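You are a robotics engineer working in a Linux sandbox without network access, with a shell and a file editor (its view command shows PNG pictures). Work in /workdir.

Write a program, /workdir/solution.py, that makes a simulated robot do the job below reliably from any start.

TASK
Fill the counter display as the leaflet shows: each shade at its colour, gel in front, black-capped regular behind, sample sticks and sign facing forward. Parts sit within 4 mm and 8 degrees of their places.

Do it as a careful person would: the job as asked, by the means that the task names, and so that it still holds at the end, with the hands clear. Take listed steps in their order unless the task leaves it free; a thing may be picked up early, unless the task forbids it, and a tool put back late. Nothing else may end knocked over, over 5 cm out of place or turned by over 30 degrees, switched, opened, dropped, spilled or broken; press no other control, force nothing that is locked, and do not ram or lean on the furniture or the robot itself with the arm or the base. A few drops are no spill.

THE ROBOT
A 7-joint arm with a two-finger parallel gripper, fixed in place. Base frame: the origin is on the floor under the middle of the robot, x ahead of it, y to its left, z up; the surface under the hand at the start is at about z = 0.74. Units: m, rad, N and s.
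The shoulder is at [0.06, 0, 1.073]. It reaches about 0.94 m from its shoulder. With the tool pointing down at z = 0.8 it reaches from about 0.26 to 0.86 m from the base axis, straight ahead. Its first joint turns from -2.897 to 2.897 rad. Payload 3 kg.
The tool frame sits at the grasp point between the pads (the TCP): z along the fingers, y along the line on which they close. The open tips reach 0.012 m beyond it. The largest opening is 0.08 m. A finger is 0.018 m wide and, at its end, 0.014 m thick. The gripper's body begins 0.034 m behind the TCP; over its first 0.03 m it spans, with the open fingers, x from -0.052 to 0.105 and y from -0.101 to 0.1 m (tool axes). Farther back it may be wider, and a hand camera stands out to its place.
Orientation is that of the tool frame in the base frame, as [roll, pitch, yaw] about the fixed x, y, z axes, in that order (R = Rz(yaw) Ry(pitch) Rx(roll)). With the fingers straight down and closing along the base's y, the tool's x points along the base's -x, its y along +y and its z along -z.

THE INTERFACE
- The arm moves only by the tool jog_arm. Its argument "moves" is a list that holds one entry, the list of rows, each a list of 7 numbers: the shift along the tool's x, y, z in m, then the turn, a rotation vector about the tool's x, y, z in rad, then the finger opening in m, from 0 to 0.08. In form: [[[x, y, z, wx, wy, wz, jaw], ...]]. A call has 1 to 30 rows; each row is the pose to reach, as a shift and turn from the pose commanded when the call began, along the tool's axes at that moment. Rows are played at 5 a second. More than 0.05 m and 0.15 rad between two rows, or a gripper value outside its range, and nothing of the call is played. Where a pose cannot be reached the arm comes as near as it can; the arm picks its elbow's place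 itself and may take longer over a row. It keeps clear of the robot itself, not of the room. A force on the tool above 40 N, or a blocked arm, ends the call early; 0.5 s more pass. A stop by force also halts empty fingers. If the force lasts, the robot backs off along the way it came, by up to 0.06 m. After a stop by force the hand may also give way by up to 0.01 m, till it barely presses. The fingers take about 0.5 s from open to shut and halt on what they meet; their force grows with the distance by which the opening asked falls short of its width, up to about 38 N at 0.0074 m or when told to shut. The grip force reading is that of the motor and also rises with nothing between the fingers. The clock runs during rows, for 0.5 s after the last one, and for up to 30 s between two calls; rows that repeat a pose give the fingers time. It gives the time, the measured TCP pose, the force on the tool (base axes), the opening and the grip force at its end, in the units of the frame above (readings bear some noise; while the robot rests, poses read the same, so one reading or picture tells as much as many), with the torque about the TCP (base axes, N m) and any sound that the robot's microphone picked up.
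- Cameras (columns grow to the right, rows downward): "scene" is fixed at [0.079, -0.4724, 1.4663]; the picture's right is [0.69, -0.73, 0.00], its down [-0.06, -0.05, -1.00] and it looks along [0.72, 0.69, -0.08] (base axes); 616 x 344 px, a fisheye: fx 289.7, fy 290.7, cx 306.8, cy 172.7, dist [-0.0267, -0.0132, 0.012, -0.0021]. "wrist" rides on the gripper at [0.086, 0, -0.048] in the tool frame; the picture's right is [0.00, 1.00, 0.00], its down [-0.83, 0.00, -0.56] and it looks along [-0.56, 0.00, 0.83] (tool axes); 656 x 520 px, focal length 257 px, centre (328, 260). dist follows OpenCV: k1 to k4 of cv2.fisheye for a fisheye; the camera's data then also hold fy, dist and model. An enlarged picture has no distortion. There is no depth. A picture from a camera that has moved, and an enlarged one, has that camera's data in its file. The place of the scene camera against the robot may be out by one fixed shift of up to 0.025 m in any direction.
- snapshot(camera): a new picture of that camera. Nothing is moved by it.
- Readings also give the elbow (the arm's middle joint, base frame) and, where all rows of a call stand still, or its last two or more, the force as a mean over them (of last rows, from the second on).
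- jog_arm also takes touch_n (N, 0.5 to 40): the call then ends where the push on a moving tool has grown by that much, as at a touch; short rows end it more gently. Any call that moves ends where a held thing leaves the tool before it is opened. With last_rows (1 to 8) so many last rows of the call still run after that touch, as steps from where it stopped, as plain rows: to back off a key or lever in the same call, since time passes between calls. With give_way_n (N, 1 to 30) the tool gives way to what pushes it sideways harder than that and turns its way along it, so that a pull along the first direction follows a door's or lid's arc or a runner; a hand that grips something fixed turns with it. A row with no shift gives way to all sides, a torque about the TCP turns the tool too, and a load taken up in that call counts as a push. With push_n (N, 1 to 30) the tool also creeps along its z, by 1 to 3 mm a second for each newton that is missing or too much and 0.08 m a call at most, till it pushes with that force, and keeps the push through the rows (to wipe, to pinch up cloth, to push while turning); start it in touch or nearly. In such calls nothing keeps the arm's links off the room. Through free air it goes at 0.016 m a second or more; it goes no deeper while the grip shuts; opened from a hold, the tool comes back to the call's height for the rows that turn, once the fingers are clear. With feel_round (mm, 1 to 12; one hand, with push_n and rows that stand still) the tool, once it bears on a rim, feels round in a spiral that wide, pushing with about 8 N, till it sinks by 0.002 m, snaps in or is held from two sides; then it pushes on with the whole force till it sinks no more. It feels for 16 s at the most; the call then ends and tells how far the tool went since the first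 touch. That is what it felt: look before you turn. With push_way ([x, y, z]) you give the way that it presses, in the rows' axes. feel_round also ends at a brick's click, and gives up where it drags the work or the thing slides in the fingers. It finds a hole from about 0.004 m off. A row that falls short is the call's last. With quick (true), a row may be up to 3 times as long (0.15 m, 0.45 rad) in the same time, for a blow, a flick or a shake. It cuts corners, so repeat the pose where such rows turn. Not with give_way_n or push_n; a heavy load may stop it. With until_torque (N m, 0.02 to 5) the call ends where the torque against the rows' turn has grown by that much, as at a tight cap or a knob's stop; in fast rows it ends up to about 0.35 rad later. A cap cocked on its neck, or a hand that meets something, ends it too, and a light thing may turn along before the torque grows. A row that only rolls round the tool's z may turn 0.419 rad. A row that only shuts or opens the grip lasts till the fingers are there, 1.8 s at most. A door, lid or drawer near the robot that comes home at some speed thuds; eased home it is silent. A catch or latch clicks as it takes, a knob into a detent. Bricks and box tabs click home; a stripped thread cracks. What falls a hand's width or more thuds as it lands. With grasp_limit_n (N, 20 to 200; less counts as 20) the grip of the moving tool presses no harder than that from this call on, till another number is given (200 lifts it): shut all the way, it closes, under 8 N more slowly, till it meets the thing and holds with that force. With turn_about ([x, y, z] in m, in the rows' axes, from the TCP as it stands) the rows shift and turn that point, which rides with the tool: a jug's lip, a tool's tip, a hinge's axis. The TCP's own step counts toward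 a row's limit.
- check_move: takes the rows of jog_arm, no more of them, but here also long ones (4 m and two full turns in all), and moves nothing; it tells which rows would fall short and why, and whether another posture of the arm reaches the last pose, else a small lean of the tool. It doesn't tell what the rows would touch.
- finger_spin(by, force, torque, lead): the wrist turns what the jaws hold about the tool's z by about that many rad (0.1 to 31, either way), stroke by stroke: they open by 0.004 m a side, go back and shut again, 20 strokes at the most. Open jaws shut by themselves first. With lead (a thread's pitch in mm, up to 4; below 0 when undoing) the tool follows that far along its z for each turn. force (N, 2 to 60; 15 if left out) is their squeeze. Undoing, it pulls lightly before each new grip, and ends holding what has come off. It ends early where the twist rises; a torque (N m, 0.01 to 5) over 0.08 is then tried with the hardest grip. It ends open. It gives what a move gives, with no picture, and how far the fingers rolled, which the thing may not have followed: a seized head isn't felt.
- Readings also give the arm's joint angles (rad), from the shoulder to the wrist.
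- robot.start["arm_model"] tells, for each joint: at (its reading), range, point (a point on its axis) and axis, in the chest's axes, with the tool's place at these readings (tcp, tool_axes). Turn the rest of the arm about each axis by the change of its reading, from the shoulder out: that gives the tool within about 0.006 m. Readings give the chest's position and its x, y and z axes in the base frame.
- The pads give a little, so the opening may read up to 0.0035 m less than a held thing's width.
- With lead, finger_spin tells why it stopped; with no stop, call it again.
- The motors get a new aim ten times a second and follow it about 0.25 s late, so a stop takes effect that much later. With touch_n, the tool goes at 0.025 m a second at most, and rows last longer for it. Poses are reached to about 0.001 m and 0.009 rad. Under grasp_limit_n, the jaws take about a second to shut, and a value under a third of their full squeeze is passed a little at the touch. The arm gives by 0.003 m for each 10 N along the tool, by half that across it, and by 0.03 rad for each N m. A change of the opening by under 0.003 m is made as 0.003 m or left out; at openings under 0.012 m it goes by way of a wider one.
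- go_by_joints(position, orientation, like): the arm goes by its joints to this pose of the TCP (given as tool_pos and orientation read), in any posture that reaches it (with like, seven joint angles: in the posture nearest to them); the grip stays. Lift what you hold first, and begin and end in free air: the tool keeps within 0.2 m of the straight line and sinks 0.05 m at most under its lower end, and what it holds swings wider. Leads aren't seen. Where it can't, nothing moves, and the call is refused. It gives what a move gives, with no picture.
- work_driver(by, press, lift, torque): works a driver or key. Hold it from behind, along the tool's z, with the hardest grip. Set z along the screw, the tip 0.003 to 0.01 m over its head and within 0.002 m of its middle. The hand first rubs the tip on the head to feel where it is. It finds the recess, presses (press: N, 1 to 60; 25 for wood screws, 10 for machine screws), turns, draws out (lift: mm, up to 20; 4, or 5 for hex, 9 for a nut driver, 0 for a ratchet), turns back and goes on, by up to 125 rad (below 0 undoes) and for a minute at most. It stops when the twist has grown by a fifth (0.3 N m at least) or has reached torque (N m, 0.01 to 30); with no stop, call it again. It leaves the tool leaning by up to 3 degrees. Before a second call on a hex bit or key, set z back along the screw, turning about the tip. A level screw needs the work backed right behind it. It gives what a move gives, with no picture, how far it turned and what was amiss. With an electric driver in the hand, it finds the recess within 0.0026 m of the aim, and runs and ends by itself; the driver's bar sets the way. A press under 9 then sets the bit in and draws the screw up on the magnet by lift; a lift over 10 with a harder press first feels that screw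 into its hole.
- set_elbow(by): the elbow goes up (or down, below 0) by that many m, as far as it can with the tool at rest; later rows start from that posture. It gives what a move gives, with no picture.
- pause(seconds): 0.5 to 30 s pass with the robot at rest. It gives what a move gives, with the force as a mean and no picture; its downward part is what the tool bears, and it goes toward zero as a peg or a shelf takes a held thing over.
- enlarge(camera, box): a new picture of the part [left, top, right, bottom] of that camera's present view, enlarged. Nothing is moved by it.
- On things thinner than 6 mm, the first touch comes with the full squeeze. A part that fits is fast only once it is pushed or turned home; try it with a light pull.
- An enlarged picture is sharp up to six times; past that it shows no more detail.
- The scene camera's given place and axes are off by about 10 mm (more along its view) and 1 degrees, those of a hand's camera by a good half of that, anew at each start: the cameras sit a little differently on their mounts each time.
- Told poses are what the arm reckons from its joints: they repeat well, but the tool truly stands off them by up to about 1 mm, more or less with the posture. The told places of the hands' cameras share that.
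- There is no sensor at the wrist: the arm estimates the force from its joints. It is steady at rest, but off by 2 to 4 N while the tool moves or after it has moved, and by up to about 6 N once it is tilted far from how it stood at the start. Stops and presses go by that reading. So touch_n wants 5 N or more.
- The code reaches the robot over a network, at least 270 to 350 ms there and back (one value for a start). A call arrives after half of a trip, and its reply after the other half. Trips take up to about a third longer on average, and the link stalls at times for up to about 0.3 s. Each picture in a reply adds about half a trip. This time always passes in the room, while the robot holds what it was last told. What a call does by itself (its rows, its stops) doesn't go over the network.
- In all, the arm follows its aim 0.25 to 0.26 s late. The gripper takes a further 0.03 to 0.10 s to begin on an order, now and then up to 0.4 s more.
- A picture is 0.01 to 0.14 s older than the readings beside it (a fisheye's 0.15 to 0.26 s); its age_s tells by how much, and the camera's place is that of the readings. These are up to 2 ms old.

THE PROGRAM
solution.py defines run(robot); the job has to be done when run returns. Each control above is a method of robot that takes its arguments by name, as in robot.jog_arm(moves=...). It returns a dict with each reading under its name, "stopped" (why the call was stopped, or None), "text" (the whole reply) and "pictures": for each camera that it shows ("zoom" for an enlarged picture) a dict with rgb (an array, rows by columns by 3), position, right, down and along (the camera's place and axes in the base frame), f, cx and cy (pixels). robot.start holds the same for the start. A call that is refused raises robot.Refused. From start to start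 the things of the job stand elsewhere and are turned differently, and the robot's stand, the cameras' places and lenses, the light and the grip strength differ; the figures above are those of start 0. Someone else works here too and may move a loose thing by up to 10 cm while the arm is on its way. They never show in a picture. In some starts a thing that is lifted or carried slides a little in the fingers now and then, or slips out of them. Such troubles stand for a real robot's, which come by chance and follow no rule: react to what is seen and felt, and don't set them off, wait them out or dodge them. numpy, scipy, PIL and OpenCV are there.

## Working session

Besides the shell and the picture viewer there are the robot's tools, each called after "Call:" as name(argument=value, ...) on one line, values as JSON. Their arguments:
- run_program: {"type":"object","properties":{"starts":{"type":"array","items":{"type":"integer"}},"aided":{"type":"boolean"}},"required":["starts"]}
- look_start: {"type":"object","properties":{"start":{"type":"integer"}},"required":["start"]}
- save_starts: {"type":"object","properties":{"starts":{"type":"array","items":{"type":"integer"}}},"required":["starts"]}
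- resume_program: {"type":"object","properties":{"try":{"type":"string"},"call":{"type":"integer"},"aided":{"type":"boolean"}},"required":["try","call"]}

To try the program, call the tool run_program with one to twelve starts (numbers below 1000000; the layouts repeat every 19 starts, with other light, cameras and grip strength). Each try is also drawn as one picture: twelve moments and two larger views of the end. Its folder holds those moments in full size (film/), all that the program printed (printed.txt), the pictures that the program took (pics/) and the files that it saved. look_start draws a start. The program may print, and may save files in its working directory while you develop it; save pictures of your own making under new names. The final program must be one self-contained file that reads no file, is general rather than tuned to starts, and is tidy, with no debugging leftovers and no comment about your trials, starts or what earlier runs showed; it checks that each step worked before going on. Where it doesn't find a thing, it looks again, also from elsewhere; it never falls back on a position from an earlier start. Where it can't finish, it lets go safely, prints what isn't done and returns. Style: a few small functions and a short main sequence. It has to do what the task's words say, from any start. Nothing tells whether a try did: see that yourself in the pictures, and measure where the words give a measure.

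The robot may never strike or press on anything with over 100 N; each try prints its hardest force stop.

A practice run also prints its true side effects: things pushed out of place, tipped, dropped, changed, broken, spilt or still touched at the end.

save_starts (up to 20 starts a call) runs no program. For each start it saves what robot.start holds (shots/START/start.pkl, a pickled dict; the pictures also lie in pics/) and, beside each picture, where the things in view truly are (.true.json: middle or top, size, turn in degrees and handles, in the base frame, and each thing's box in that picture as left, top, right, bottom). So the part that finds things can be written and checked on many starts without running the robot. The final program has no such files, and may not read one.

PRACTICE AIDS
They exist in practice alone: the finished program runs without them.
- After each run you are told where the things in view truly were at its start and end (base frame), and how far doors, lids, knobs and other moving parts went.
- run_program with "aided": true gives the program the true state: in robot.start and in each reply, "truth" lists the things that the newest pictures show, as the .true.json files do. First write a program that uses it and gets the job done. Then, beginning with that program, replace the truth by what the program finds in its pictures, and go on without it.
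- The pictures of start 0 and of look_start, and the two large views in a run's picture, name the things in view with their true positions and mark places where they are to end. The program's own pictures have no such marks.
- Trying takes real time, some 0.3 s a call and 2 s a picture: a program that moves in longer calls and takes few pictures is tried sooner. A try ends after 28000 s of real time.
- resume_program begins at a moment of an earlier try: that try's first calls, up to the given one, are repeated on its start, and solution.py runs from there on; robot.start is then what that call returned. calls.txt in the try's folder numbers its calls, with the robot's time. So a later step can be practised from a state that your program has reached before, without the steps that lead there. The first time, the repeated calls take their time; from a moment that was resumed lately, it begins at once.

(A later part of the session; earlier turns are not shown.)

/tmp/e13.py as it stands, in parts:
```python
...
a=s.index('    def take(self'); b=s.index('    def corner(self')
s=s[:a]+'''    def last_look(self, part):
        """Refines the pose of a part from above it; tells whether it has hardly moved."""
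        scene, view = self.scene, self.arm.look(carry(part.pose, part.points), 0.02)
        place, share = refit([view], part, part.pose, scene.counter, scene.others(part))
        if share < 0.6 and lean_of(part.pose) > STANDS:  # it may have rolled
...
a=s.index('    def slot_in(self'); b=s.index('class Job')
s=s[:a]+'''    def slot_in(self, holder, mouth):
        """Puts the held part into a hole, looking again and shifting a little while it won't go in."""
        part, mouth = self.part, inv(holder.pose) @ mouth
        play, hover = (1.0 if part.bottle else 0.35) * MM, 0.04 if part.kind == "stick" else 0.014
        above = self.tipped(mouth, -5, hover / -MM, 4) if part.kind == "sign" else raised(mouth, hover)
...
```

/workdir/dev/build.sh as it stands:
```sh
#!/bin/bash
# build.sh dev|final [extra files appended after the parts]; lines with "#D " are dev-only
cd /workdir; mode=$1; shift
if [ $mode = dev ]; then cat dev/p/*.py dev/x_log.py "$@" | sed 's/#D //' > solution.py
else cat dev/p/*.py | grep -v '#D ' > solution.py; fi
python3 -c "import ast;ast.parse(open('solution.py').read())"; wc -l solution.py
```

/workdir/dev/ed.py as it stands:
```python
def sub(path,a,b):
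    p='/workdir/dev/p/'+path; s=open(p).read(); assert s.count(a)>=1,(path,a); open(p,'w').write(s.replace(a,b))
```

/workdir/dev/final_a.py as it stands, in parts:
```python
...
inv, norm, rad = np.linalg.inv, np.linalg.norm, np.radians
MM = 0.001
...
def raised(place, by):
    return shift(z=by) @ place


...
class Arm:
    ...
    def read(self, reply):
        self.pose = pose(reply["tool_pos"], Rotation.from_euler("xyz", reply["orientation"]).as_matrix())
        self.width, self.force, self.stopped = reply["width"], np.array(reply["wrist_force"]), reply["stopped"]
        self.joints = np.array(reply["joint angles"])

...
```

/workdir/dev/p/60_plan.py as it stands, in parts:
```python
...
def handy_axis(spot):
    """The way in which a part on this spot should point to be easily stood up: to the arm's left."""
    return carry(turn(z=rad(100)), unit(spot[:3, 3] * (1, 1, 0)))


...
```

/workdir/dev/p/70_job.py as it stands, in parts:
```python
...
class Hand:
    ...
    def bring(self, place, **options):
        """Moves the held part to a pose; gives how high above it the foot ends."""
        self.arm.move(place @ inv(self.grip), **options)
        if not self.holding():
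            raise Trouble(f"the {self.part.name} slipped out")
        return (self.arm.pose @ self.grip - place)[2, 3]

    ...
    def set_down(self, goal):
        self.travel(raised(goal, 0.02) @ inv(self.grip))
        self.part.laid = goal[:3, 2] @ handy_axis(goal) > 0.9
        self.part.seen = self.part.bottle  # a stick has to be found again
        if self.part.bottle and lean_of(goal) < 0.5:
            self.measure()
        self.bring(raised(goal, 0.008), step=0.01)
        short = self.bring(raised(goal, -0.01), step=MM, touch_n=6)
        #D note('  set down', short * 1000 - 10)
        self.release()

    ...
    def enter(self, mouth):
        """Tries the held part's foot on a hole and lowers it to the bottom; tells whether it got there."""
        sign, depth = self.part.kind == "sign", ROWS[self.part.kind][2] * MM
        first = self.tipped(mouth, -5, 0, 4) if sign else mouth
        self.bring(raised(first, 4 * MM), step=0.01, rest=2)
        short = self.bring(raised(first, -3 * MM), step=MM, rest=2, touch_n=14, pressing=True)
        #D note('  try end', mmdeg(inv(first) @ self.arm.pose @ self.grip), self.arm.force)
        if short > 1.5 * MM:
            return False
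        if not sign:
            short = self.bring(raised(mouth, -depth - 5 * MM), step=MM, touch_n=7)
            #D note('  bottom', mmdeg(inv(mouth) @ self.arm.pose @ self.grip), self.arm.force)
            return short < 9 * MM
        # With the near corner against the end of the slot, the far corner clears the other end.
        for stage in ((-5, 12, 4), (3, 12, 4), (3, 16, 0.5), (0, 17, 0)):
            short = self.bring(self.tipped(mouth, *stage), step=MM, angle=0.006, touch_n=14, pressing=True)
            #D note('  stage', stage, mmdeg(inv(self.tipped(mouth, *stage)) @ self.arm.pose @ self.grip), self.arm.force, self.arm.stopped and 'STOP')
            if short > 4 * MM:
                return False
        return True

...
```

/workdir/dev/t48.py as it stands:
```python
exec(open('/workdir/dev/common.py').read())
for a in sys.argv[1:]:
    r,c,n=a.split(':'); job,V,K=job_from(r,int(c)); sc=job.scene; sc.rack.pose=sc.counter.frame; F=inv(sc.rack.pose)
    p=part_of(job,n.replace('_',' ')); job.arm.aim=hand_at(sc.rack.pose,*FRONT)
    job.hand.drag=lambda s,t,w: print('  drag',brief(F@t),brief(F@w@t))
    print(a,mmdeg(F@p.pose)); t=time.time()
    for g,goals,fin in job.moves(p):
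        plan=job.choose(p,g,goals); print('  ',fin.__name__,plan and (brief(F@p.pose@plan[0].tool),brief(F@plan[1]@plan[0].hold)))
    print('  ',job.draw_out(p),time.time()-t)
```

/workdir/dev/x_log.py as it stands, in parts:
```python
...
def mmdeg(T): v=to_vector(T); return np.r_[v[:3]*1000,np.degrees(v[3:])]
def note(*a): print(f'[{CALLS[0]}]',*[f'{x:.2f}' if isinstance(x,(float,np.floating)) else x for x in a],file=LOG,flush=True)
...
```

View /workdir/dev/m.png

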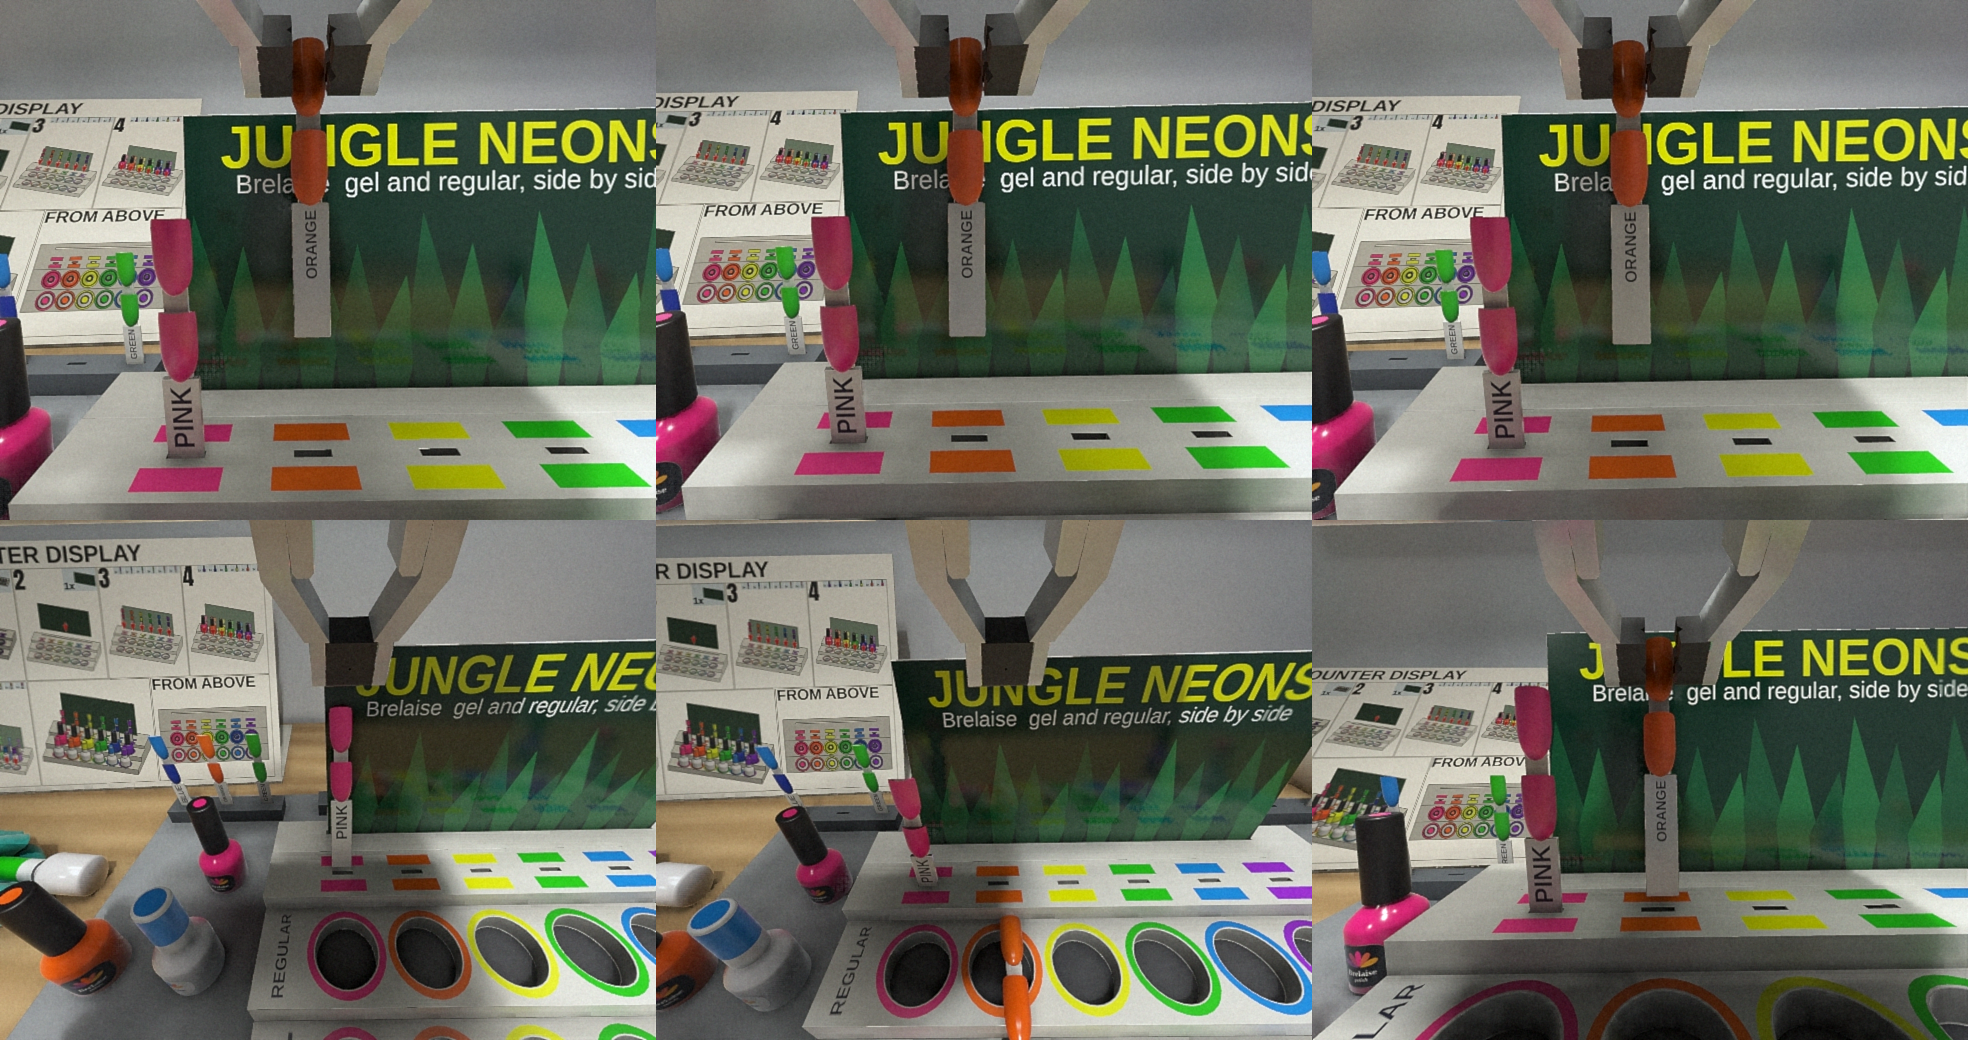

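```bash
cd /workdir/dev; cat > /tmp/e.py <<'E'
exec(open('/workdir/dev/ed.py').read())
sub('70_job.py','''        if not sign:
            short = self.bring(raised(mouth, -depth - 5 * MM), step=MM, touch_n=7)
            #D note('  bottom', mmdeg(inv(mouth) @ self.arm.pose @ self.grip), self.arm.force)
            return short < 9 * MM
''','''        if not sign:
            for allowed in (4 * MM, depth / 2):  # a part that is half way down drops the rest
                short = self.bring(raised(mouth, -depth - 5 * MM), step=MM, touch_n=7) - 5 * MM
                #D note('  bottom', mmdeg(inv(mouth) @ self.arm.pose @ self.grip), self.arm.force)
                if short < allowed:
                    return True
            return False
''')
sub('70_job.py','''        self.part.laid = goal[:3, 2] @ handy_axis(goal) > 0.9
        self.part.seen = self.part.bottle  # a stick has to be found again
''','''        self.part.laid = goal[:3, 2] @ handy_axis(goal) > 0.9
        self.part.seen = self.part.bottle  # a stick has to be found again
''')
E
python /tmp/e.py; ./build.sh final; cp ../solution.py final_b.py; cd ..; diff dev/final_a.py solution.py; awk 'length>130' solution.py | wc -l; python -m pyflakes solution.py 2>&1 | head; grep -n "note(\|keep(\|open(\|pickle" solution.py; cd dev; python t48.py 028_start211:92:pink_stick 028_start223:82:pink_stick
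```

```text
1430 solution.py
883,888c883,884
< def presses(stick, frame):
<     """Poses, each with a cost, that put the shut fingertips just over a lying stick."""
<     for at, heading, tilt in itertools.product((25, 40, 10, 60, 85), range(0, 360, 30), (0, 15, 30)):
<         point = pose(carry(stick.pose, UP * at * MM), frame[:3, :3])
<         tip = shift(9 * MM * bool(tilt), 0, 12 * MM)
<         yield hand_at(point, (0, 0, 4 * MM), rad(heading), rad(tilt)) @ inv(tip), abs(at - 30) / 30 + tilt / 15
---
> def drags(stick, display):
>     """Ways to draw a lying stick to the front: the shut fingers' pose just over it, their motion, and a cost.
890,893c886,906
< 
< def laid_down(thing, grasp, spot):
<     """A lying part's pose on a spot, with its top end to the arm's left, from where it is easily stood up."""
<     axis, roll = carry(turn(z=rad(100)), unit(spot[:3, 3] * (1, 1, 0))), roll_of(thing)
---
>     Drawn off a step broadside, it may land on its edge, so there its far end is rather swung round.
>     """
>     local = inv(display) @ stick.pose
>     broadside = np.all(np.abs(carry(local, stick.middle)[:2]) < (0.158, 0.08)) and abs(local[0, 2]) > 0.9
>     for at, heading, tilt in itertools.product((25, 40, 10, 60, 85), range(0, 360, 15), (0, 15, 30)):
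>         point = pose(carry(stick.pose, UP * at * MM), display[:3, :3])
>         tool = hand_at(point, (0, 0, 4 * MM), rad(heading), rad(tilt)) @ shift(-9 * MM * bool(tilt), 0, -12 * MM)
>         cost, side = abs(at - 30) / 30 + tilt / 15, np.sign((at - 50) * local[0, 2])
>         yield tool, shift(*-0.05 * display[:3, 1]), cost + 8 * broadside
>         for angle in (60, 45, 30) if broadside and abs(at - 50) > 20 else ():
>             yield tool, point @ shift(y=-8 * MM) @ turn(z=side * rad(angle)) @ inv(point), cost + (60 - angle) / 15
> 
> 
> def handy_axis(spot):
>     """The way in which a part on this spot should point to be easily stood up: to the arm's left."""
>     return carry(turn(z=rad(100)), unit(spot[:3, 3] * (1, 1, 0)))
> 
> 
> def laid_down(thing, grasp, spot, yaw):
>     """A lying part's pose on a spot, turned by yaw from the handy way."""
>     axis, roll = carry(turn(z=rad(yaw)), handy_axis(spot)), roll_of(thing)
897c910
<     lowest = min(carry(place, thing.points)[:, 2].min(), hand[:, 2].min() - 2 * MM)
---
>     lowest = min(carry(place, thing.points)[:, 2].min(), hand[:, 2].min() - 4 * MM)
1084c1097
<         return moved < 6 * MM
---
>         return moved < (6 if lean_of(place) < STANDS else 3) * MM
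1097c1110,1112
<         if not arm.move(raised(tool, grasp.dip / 4), step=0.005, touch_n=9):
---
>         # Round a lying part the fingertips come close to the counter, so the last bit is slow.
>         legs = [(0, 5 * MM)] if lean_of(part.pose) < STANDS else [(8 * MM, 5 * MM), (grasp.dip / 4, MM)]
>         if not all(arm.move(raised(tool, height), step=step, touch_n=9) for height, step in legs):
1117c1132
<         arm.move(way @ raised(arm.aim, -1.5 * MM), step=0.004, pressing=True, touch_n=15)
---
>         arm.move(way @ raised(arm.aim, -1.5 * MM), step=0.004, angle=0.06, pressing=True, touch_n=15)
1156,1157c1171,1173
<         self.part.laid, self.part.seen = lean_of(goal) > 0.5, self.part.bottle  # a stick has to be found again
<         if self.part.bottle and not self.part.laid:
---
>         self.part.laid = goal[:3, 2] @ handy_axis(goal) > 0.9
>         self.part.seen = self.part.bottle  # a stick has to be found again
>         if self.part.bottle and lean_of(goal) < 0.5:
1160c1176
<         short = self.bring(raised(goal, -0.01), step=1.5 * MM, touch_n=6)
---
>         short = self.bring(raised(goal, -0.01), step=MM, touch_n=6)
1174c1190
<         short = self.bring(raised(first, -3 * MM), step=MM, rest=2, pressing=True)
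---
>         short = self.bring(raised(first, -3 * MM), step=MM, rest=2, touch_n=14, pressing=True)
1178,1179c1194,1198
<             short = self.bring(raised(mouth, -depth - 5 * MM), step=MM, touch_n=7)
<             return short < 9 * MM
---
>             for allowed in (4 * MM, depth / 2):  # a part that is half way down drops the rest
>                 short = self.bring(raised(mouth, -depth - 5 * MM), step=MM, touch_n=7) - 5 * MM
>                 if short < allowed:
>                     return True
>             return False
1318c1337,1338
<             return [(laid_down(part, grasp, spot), cost) for spot, cost in spots]
---
>             return [(laid_down(part, grasp, spot, yaw), cost + 4 * bool(yaw) + abs(yaw) / 90)
>                     for spot, cost in spots for yaw in ((0,) if part.bottle else (0, -45, -90, -135, 90))]
1372,1375c1392,1394
<         way = shift(*-0.05 * frame[:3, 1])
<         choices = [(cost + awkwardness(arm, relief, tool, 0) + awkwardness(arm, relief, way @ tool, 0), tool)
<                    for tool, cost in presses(part, frame)]
<         for cost, tool in sorted(choices, key=lambda pair: pair[0])[:6]:
---
>         choices = [(cost + awkwardness(arm, relief, tool, 0) + awkwardness(arm, relief, way @ tool, 0), tool, way)
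>                    for tool, way, cost in drags(part, self.scene.display.pose)]
>         for cost, tool, way in sorted(choices, key=lambda choice: choice[0])[:6]:
0
python3.13: No module named pyflakes
028_start211:92:pink_stick [-109.05   43.02   59.63  -16.15    2.52   -8.98]
   insert None
   insert None
   set_down ('(-108 45 95 h171 t74>-9)', '(333 -248 15 h-123 t0>-6)')
   False 1.045222520828247
028_start223:82:pink_stick [-31.43 -10.75  51.   -73.32 -65.92  64.77]
   insert None
   set_down None
  drag (-56 -8 66 h-15 t0>-59) (-56 -16 66 h30 t0>-59)
   True 2.2944719791412354
```

```bash
cd /workdir/dev; cat > /tmp/e.py <<'E'
exec(open('/workdir/dev/ed.py').read())
sub('70_job.py','''        short = self.bring(raised(goal, -0.01), step=MM, touch_n=6)
        #D note('  set down', short * 1000 - 10)
''','''        self.bring(raised(goal, -0.01), step=MM, touch_n=6)
''')
E
python /tmp/e.py; ./build.sh final; cp ../solution.py final_b.py; cd ..; python - <<'E'
import ast,re
src=open('solution.py').read(); t=ast.parse(src)
for f in ast.walk(t):
    if isinstance(f,ast.FunctionDef):
        st={n.id for n in ast.walk(f) if isinstance(n,ast.Name) and isinstance(n.ctx,ast.Store)}|{a.arg for a in f.args.args}
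        ld={n.id for n in ast.walk(f) if isinstance(n,ast.Name) and isinstance(n.ctx,ast.Load)}
        u=st-ld-{'_','self'}
        if u: print('unused in',f.name,u)
        if len(re.findall(r'\b'+f.name+r'\b',src))<2: print('uncalled',f.name)
for n in t.body:
    if isinstance(n,ast.Assign):
        for x in ast.walk(n):
            if isinstance(x,ast.Name) and isinstance(x.ctx,ast.Store) and len(re.findall(r'\b'+x.id+r'\b',src))<2: print('unused const',x.id)
import builtins
names={n.id for n in ast.walk(t) if isinstance(n,ast.Name) and isinstance(n.ctx,ast.Load)}
defd={n.id for n in ast.walk(t) if isinstance(n,ast.Name) and isinstance(n.ctx,ast.Store)}|{n.name for n in ast.walk(t) if isinstance(n,(ast.FunctionDef,ast.ClassDef,ast.ExceptHandler))}|{a.arg for a in ast.walk(t) if isinstance(a,ast.arg)}|{(a.asname or a.name) for n in ast.walk(t) if isinstance(n,(ast.Import,ast.ImportFrom)) for a in n.names}
print('undefined',names-defd-set(dir(builtins)))
E
python -c "
for s in (232,234,237,241,246,248,242,254,255,258): print(s,s%19,end='; ')"; df -h /workdir | tail -1
```

```text
1430 solution.py
undefined set()
232 4; 234 6; 237 9; 241 13; 246 18; 248 1; 242 14; 254 7; 255 8; 258 11; /dev/vda        252G  7.2G   74G   9% /
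```

Call:
run_program(starts=[232,234,237,248,242,258])

```text
start 232: the program ran to its end; ended at 913 s after 393 calls; force stops 0; side effects: none; picture: runs/030_start232/film.png
truly, at the start (base frame, m): stepped counter display middle [0.624, -0.186, 0.774], turned -91.0 degrees; pink gel tester middle [0.62, -0.391, 0.787], turned -91.0 degrees; pink regular tester middle [0.694, 0.018, 0.79], turned -91.0 degrees; pink sample stick middle [0.762, -0.417, 0.798], turned -91.0 degrees; orange gel tester middle [0.44, -0.513, 0.779], turned 145.0 degrees; orange regular tester middle [0.632, 0.095, 0.79], turned 15.0 degrees; orange sample stick middle [0.771, 0.039, 0.798], turned -91.0 degrees; yellow gel tester middle [0.564, 0.02, 0.787], turned -125.0 degrees; yellow regular tester middle [0.632, -0.536, 0.782], turned 179.0 degrees; yellow sample stick middle [0.761, -0.46, 0.798], turned -91.0 degrees; green gel tester middle [0.699, 0.104, 0.787], turned -126.0 degrees; green regular tester middle [0.693, -0.544, 0.782], turned -25.0 degrees; green sample stick middle [0.77, -0.004, 0.798], turned -91.0 degrees; blue gel tester middle [0.632, 0.009, 0.787], turned -24.0 degrees; blue regular tester middle [0.685, -0.392, 0.79], turned -74.0 degrees; blue sample stick middle [0.772, 0.082, 0.798], turned -91.0 degrees
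truly, at the end (base frame, m): stepped counter display middle [0.624, -0.186, 0.774], turned -91.0 degrees; pink gel tester middle [0.571, -0.075, 0.797], turned -167.0 degrees; pink regular tester middle [0.619, -0.076, 0.818], turned -46.0 degrees; pink sample stick middle [0.66, -0.076, 0.834], turned -91.0 degrees; orange gel tester middle [0.57, -0.119, 0.797], turned 70.0 degrees; orange regular tester middle [0.617, -0.119, 0.818], turned -151.0 degrees; orange sample stick middle [0.659, -0.12, 0.834], turned -91.0 degrees; yellow gel tester middle [0.57, -0.163, 0.797], turned -50.0 degrees; yellow regular tester middle [0.618, -0.164, 0.818], turned -121.0 degrees; yellow sample stick middle [0.658, -0.165, 0.834], turned -91.0 degrees; green gel tester middle [0.568, -0.207, 0.797], turned 160.0 degrees; green regular tester middle [0.616, -0.208, 0.818], turned 21.0 degrees; green sample stick middle [0.657, -0.209, 0.834], turned -91.0 degrees; blue gel tester middle [0.568, -0.251, 0.797], turned 81.0 degrees; blue regular tester middle [0.616, -0.252, 0.818], turned -104.0 degrees; blue sample stick middle [0.656, -0.253, 0.834], turned -91.0 degrees
The display is filled.

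start 234: the program ran to its end; ended at 1467 s after 587 calls; force stops 0; side effects: none; picture: runs/030_start234/film.png
truly, at the start (base frame, m): stepped counter display middle [0.625, -0.14, 0.774], turned -90.0 degrees; pink gel tester middle [0.448, -0.386, 0.779], turned -134.0 degrees; pink regular tester middle [0.69, 0.065, 0.79], turned -90.0 degrees; pink sample stick middle [0.767, -0.368, 0.798], turned -90.0 degrees; orange gel tester middle [0.629, -0.43, 0.787], turned -95.0 degrees; orange regular tester middle [0.464, 0.007, 0.782], turned 104.0 degrees; orange sample stick middle [0.767, 0.088, 0.798], turned -90.0 degrees; yellow gel tester middle [0.56, 0.065, 0.787], turned -124.0 degrees; yellow regular tester middle [0.554, -0.514, 0.756], turned -179.0 degrees; yellow sample stick middle [0.767, -0.411, 0.798], turned -90.0 degrees; green gel tester middle [0.734, 0.227, 0.756], turned -1.0 degrees; green regular tester middle [0.689, -0.429, 0.79], turned 24.0 degrees; green sample stick middle [0.767, 0.045, 0.798], turned -90.0 degrees; blue gel tester middle [0.625, 0.065, 0.787], turned -107.0 degrees; blue regular tester middle [0.69, -0.345, 0.79], turned -73.0 degrees; blue sample stick middle [0.767, 0.131, 0.798], turned -90.0 degrees
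truly, at the end (base frame, m): stepped counter display middle [0.625, -0.14, 0.774], turned -90.0 degrees; pink gel tester middle [0.569, -0.029, 0.797], turned -165.0 degrees; pink regular tester middle [0.617, -0.03, 0.818], turned -30.0 degrees; pink sample stick middle [0.658, -0.03, 0.834], turned -90.0 degrees; orange gel tester middle [0.569, -0.074, 0.797], turned -50.0 degrees; orange regular tester middle [0.617, -0.074, 0.818], turned -46.0 degrees; orange sample stick middle [0.658, -0.074, 0.834], turned -90.0 degrees; yellow gel tester middle [0.569, -0.118, 0.797], turned -64.0 degrees; yellow regular tester middle [0.618, -0.118, 0.818], turned -100.0 degrees; yellow sample stick middle [0.658, -0.118, 0.834], turned -90.0 degrees; green gel tester middle [0.569, -0.162, 0.797], turned 173.0 degrees; green regular tester middle [0.617, -0.162, 0.818], turned 85.0 degrees; green sample stick middle [0.657, -0.162, 0.834], turned -90.0 degrees; blue gel tester middle [0.569, -0.206, 0.797], turned -17.0 degrees; blue regular tester middle [0.617, -0.206, 0.818], turned -148.0 degrees; blue sample stick middle [0.658, -0.206, 0.834], turned -90.0 degrees
pink stick: the arm was stopped (stopped in row 23: the held thing left the tool; the commanded pose is now the measured one)
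yellow regular: the arm was stopped (stopped in row 4: the held thing left the tool; the commanded pose is now the measured one)
yellow regular: the arm was stopped (stopped in row 6: the held thing left the tool; the commanded pose is now the measured one)
The display is filled.

start 237: the program ran to its end; ended at 925 s after 389 calls; force stops 0; side effects: none; picture: runs/030_start237/film.png
truly, at the start (base frame, m): stepped counter display middle [0.625, -0.09, 0.774], turned -90.0 degrees; pink gel tester middle [0.411, -0.296, 0.779], turned -126.0 degrees; pink regular tester middle [0.69, 0.115, 0.79], turned -90.0 degrees; pink sample stick middle [0.767, -0.318, 0.798], turned -90.0 degrees; orange gel tester middle [0.625, -0.358, 0.787], turned -124.0 degrees; orange regular tester middle [0.626, 0.197, 0.79], turned 15.0 degrees; orange sample stick middle [0.767, 0.138, 0.798], turned -90.0 degrees; yellow gel tester middle [0.56, 0.115, 0.787], turned -124.0 degrees; yellow regular tester middle [0.508, -0.439, 0.782], turned -64.0 degrees; yellow sample stick middle [0.767, -0.361, 0.798], turned -90.0 degrees; green gel tester middle [0.742, 0.279, 0.756], turned 178.0 degrees; green regular tester middle [0.693, -0.423, 0.782], turned -167.0 degrees; green sample stick middle [0.767, 0.095, 0.798], turned -90.0 degrees; blue gel tester middle [0.625, 0.115, 0.787], turned -107.0 degrees; blue regular tester middle [0.69, -0.295, 0.79], turned -73.0 degrees; blue sample stick middle [0.767, 0.181, 0.798], turned -90.0 degrees
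truly, at the end (base frame, m): stepped counter display middle [0.625, -0.09, 0.774], turned -90.0 degrees; pink gel tester middle [0.569, 0.02, 0.797], turned 159.0 degrees; pink regular tester middle [0.617, 0.02, 0.818], turned -31.0 degrees; pink sample stick middle [0.658, 0.02, 0.834], turned -90.0 degrees; orange gel tester middle [0.57, -0.025, 0.797], turned -109.0 degrees; orange regular tester middle [0.617, -0.024, 0.818], turned -165.0 degrees; orange sample stick middle [0.658, -0.024, 0.834], turned -90.0 degrees; yellow gel tester middle [0.569, -0.068, 0.797], turned -64.0 degrees; yellow regular tester middle [0.618, -0.068, 0.818], turned 11.0 degrees; yellow sample stick middle [0.658, -0.068, 0.834], turned -90.0 degrees; green gel tester middle [0.569, -0.112, 0.797], turned 142.0 degrees; green regular tester middle [0.617, -0.112, 0.818], turned -138.0 degrees; green sample stick middle [0.658, -0.112, 0.834], turned -90.0 degrees; blue gel tester middle [0.569, -0.156, 0.797], turned -32.0 degrees; blue regular tester middle [0.616, -0.157, 0.818], turned -117.0 degrees; blue sample stick middle [0.658, -0.156, 0.834], turned -90.0 degrees
The display is filled.

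start 248: the program ran to its end; ended at 928 s after 389 calls; force stops 0; side effects: none; picture: runs/030_start248/film.png
truly, at the start (base frame, m): stepped counter display middle [0.611, 0.343, 0.774], turned -45.0 degrees; pink gel tester middle [0.665, 0.119, 0.779], turned 77.0 degrees; pink regular tester middle [0.513, 0.534, 0.79], turned -45.0 degrees; pink sample stick middle [0.873, 0.282, 0.798], turned -45.0 degrees; orange gel tester middle [0.769, 0.116, 0.787], turned 130.0 degrees; orange regular tester middle [0.422, 0.532, 0.79], turned -11.0 degrees; orange sample stick middle [0.551, 0.605, 0.798], turned -45.0 degrees; yellow gel tester middle [0.353, 0.318, 0.779], turned -139.0 degrees; yellow regular tester middle [0.718, -0.008, 0.782], turned 66.0 degrees; yellow sample stick middle [0.904, 0.252, 0.798], turned -45.0 degrees; green gel tester middle [0.468, 0.578, 0.787], turned -79.0 degrees; green regular tester middle [0.864, 0.19, 0.79], turned 121.0 degrees; green sample stick middle [0.581, 0.574, 0.798], turned -45.0 degrees; blue gel tester middle [0.429, 0.432, 0.787], turned -151.0 degrees; blue regular tester middle [0.803, 0.244, 0.79], turned -28.0 degrees; purple gel tester middle [0.376, 0.486, 0.787], turned -28.0 degrees
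truly, at the end (base frame, m): stepped counter display middle [0.611, 0.343, 0.774], turned -45.0 degrees; pink gel tester middle [0.494, 0.38, 0.797], turned 50.0 degrees; pink regular tester middle [0.528, 0.414, 0.818], turned 14.0 degrees; pink sample stick middle [0.558, 0.444, 0.834], turned -45.0 degrees; orange gel tester middle [0.526, 0.35, 0.797], turned 70.0 degrees; orange regular tester middle [0.559, 0.383, 0.818], turned -146.0 degrees; orange sample stick middle [0.589, 0.413, 0.834], turned -45.0 degrees; yellow gel tester middle [0.557, 0.318, 0.797], turned 101.0 degrees; yellow regular tester middle [0.591, 0.352, 0.818], turned -10.0 degrees; yellow sample stick middle [0.619, 0.382, 0.834], turned -45.0 degrees; green gel tester middle [0.588, 0.287, 0.797], turned -154.0 degrees; green regular tester middle [0.622, 0.321, 0.818], turned -163.0 degrees; green sample stick middle [0.651, 0.351, 0.834], turned -45.0 degrees; blue gel tester middle [0.619, 0.256, 0.797], turned -76.0 degrees; blue regular tester middle [0.653, 0.29, 0.818], turned -58.0 degrees; blue sample stick middle [0.682, 0.319, 0.834], turned -45.0 degrees
pink gel: the arm was stopped (stopped in row 5: the held thing left the tool; the commanded pose is now the measured one)
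The display is filled.

start 242: the program ran to its end; ended at 1149 s after 505 calls; force stops 0; side effects: none; picture: runs/030_start242/film.png
truly, at the start (base frame, m): stepped counter display middle [0.24, 0.624, 0.774], turned 0.0 degrees; pink gel tester middle [0.433, 0.532, 0.787], turned -81.0 degrees; pink regular tester middle [0.035, 0.69, 0.79], turned 0.0 degrees; pink sample stick middle [0.468, 0.767, 0.798], turned 0.0 degrees; orange gel tester middle [0.608, 0.56, 0.779], turned 131.0 degrees; orange regular tester middle [-0.028, 0.625, 0.79], turned 34.0 degrees; yellow gel tester middle [0.029, 0.529, 0.787], turned -159.0 degrees; yellow regular tester middle [0.558, 0.481, 0.782], turned 30.0 degrees; yellow sample stick middle [0.511, 0.767, 0.798], turned 0.0 degrees; green gel tester middle [-0.043, 0.692, 0.787], turned -148.0 degrees; green regular tester middle [0.604, 0.688, 0.756], turned -89.0 degrees; blue gel tester middle [0.079, 0.452, 0.755], turned 5.0 degrees; blue regular tester middle [0.445, 0.69, 0.79], turned 17.0 degrees; purple gel tester middle [0.031, 0.59, 0.787], turned -18.0 degrees; purple regular tester middle [0.477, 0.445, 0.782], turned 44.0 degrees; purple sample stick middle [0.425, 0.767, 0.798], turned 0.0 degrees
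truly, at the end (base frame, m): stepped counter display middle [0.24, 0.625, 0.774], turned 0.0 degrees; pink gel tester middle [0.131, 0.57, 0.797], turned -156.0 degrees; pink regular tester middle [0.131, 0.618, 0.818], turned 60.0 degrees; pink sample stick middle [0.131, 0.658, 0.834], turned 0.0 degrees; orange gel tester middle [0.175, 0.57, 0.797], turned -153.0 degrees; orange regular tester middle [0.175, 0.617, 0.818], turned 34.0 degrees; orange sample stick middle [0.175, 0.659, 0.834], turned 0.0 degrees; yellow gel tester middle [0.219, 0.57, 0.797], turned 144.0 degrees; yellow regular tester middle [0.219, 0.618, 0.818], turned 1.0 degrees; yellow sample stick middle [0.219, 0.654, 0.834], turned 0.0 degrees; green gel tester middle [0.263, 0.57, 0.797], turned -87.0 degrees; green regular tester middle [0.263, 0.618, 0.818], turned 24.0 degrees; green sample stick middle [0.263, 0.658, 0.834], turned 0.0 degrees; blue gel tester middle [0.307, 0.57, 0.797], turned 48.0 degrees; blue regular tester middle [0.307, 0.618, 0.818], turned 61.0 degrees; blue sample stick middle [0.307, 0.658, 0.834], turned 0.0 degrees
The display is filled.

start 258: the program ran to its end; ended at 947 s after 390 calls; force stops 0; side effects: none; picture: runs/030_start258/film.png
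truly, at the start (base frame, m): stepped counter display middle [0.611, 0.343, 0.774], turned -45.0 degrees; pink gel tester middle [0.716, 0.169, 0.787], turned 144.0 degrees; pink regular tester middle [0.513, 0.534, 0.79], turned -45.0 degrees; pink sample stick middle [0.873, 0.282, 0.798], turned -45.0 degrees; orange gel tester middle [0.801, 0.153, 0.787], turned -79.0 degrees; orange regular tester middle [0.422, 0.532, 0.79], turned -11.0 degrees; orange sample stick middle [0.551, 0.605, 0.798], turned -45.0 degrees; yellow gel tester middle [0.377, 0.308, 0.779], turned -142.0 degrees; yellow regular tester middle [0.781, 0.028, 0.782], turned -104.0 degrees; yellow sample stick middle [0.904, 0.252, 0.798], turned -45.0 degrees; green gel tester middle [0.468, 0.578, 0.787], turned -79.0 degrees; green regular tester middle [0.907, 0.14, 0.782], turned 11.0 degrees; green sample stick middle [0.581, 0.574, 0.798], turned -45.0 degrees; blue gel tester middle [0.467, 0.488, 0.787], turned -62.0 degrees; blue regular tester middle [0.803, 0.244, 0.79], turned -28.0 degrees; blue sample stick middle [0.52, 0.635, 0.798], turned -45.0 degrees
truly, at the end (base frame, m): stepped counter display middle [0.611, 0.343, 0.774], turned -45.0 degrees; pink gel tester middle [0.494, 0.382, 0.797], turned 69.0 degrees; pink regular tester middle [0.528, 0.416, 0.818], turned 15.0 degrees; pink sample stick middle [0.557, 0.445, 0.834], turned -45.0 degrees; orange gel tester middle [0.524, 0.35, 0.797], turned -109.0 degrees; orange regular tester middle [0.559, 0.384, 0.818], turned -56.0 degrees; orange sample stick middle [0.588, 0.413, 0.834], turned -45.0 degrees; yellow gel tester middle [0.556, 0.319, 0.797], turned 143.0 degrees; yellow regular tester middle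 [0.59, 0.353, 0.818], turned -74.0 degrees; yellow sample stick middle [0.619, 0.382, 0.834], turned -45.0 degrees; green gel tester middle [0.587, 0.288, 0.797], turned -4.0 degrees; green regular tester middle [0.621, 0.322, 0.818], turned 41.0 degrees; green sample stick middle [0.65, 0.351, 0.834], turned -45.0 degrees; blue gel tester middle [0.618, 0.257, 0.797], turned -1.0 degrees; blue regular tester middle [0.652, 0.291, 0.818], turned -44.0 degrees; blue sample stick middle [0.682, 0.32, 0.834], turned -45.0 degrees
purple regular: the arm was stopped (stopped in row 11: the held thing left the tool; the commanded pose is now the measured one)
The display is filled.
```

```bash
cd /workdir; cmp solution.py dev/final_b.py && echo same; ls -l --time-style=full-iso runs/030_*/printed.txt | cut -c35-; cat dev/ends.py; python dev/ends.py 030_
```

```text
same
01-01 06:28:25.319693492 +0000 runs/030_start232/printed.txt
01-01 06:38:02.971717856 +0000 runs/030_start234/printed.txt
01-01 06:29:04.019695124 +0000 runs/030_start237/printed.txt
01-01 06:34:42.491709400 +0000 runs/030_start242/printed.txt
01-01 06:30:05.283697708 +0000 runs/030_start248/printed.txt
01-01 06:30:48.323699523 +0000 runs/030_start258/printed.txt
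import sys,glob,numpy as np,cv2
from PIL import Image
ims=[]
for r in sys.argv[1:]:
  for d in sorted(glob.glob(f'/workdir/runs/{r}*')):
    f=sorted(glob.glob(d+'/pics/*wrist.png'),key=lambda p:int(p.split('/')[-1].split('_')[0]))[-1]
    a=np.array(Image.open(f).convert('RGB'))[::-1,::-1][175:455,180:480]
    a=cv2.resize(a,None,fx=1.45,fy=1.45,interpolation=cv2.INTER_CUBIC); cv2.putText(a,d.split('/')[-1],(5,18),0,.6,(255,0,0),2); ims.append(a)
while len(ims)%3: ims.append(ims[0]*0)
Image.fromarray(np.vstack([np.hstack(ims[i:i+3]) for i in range(0,len(ims),3)])).save('/workdir/dev/m.png')
```

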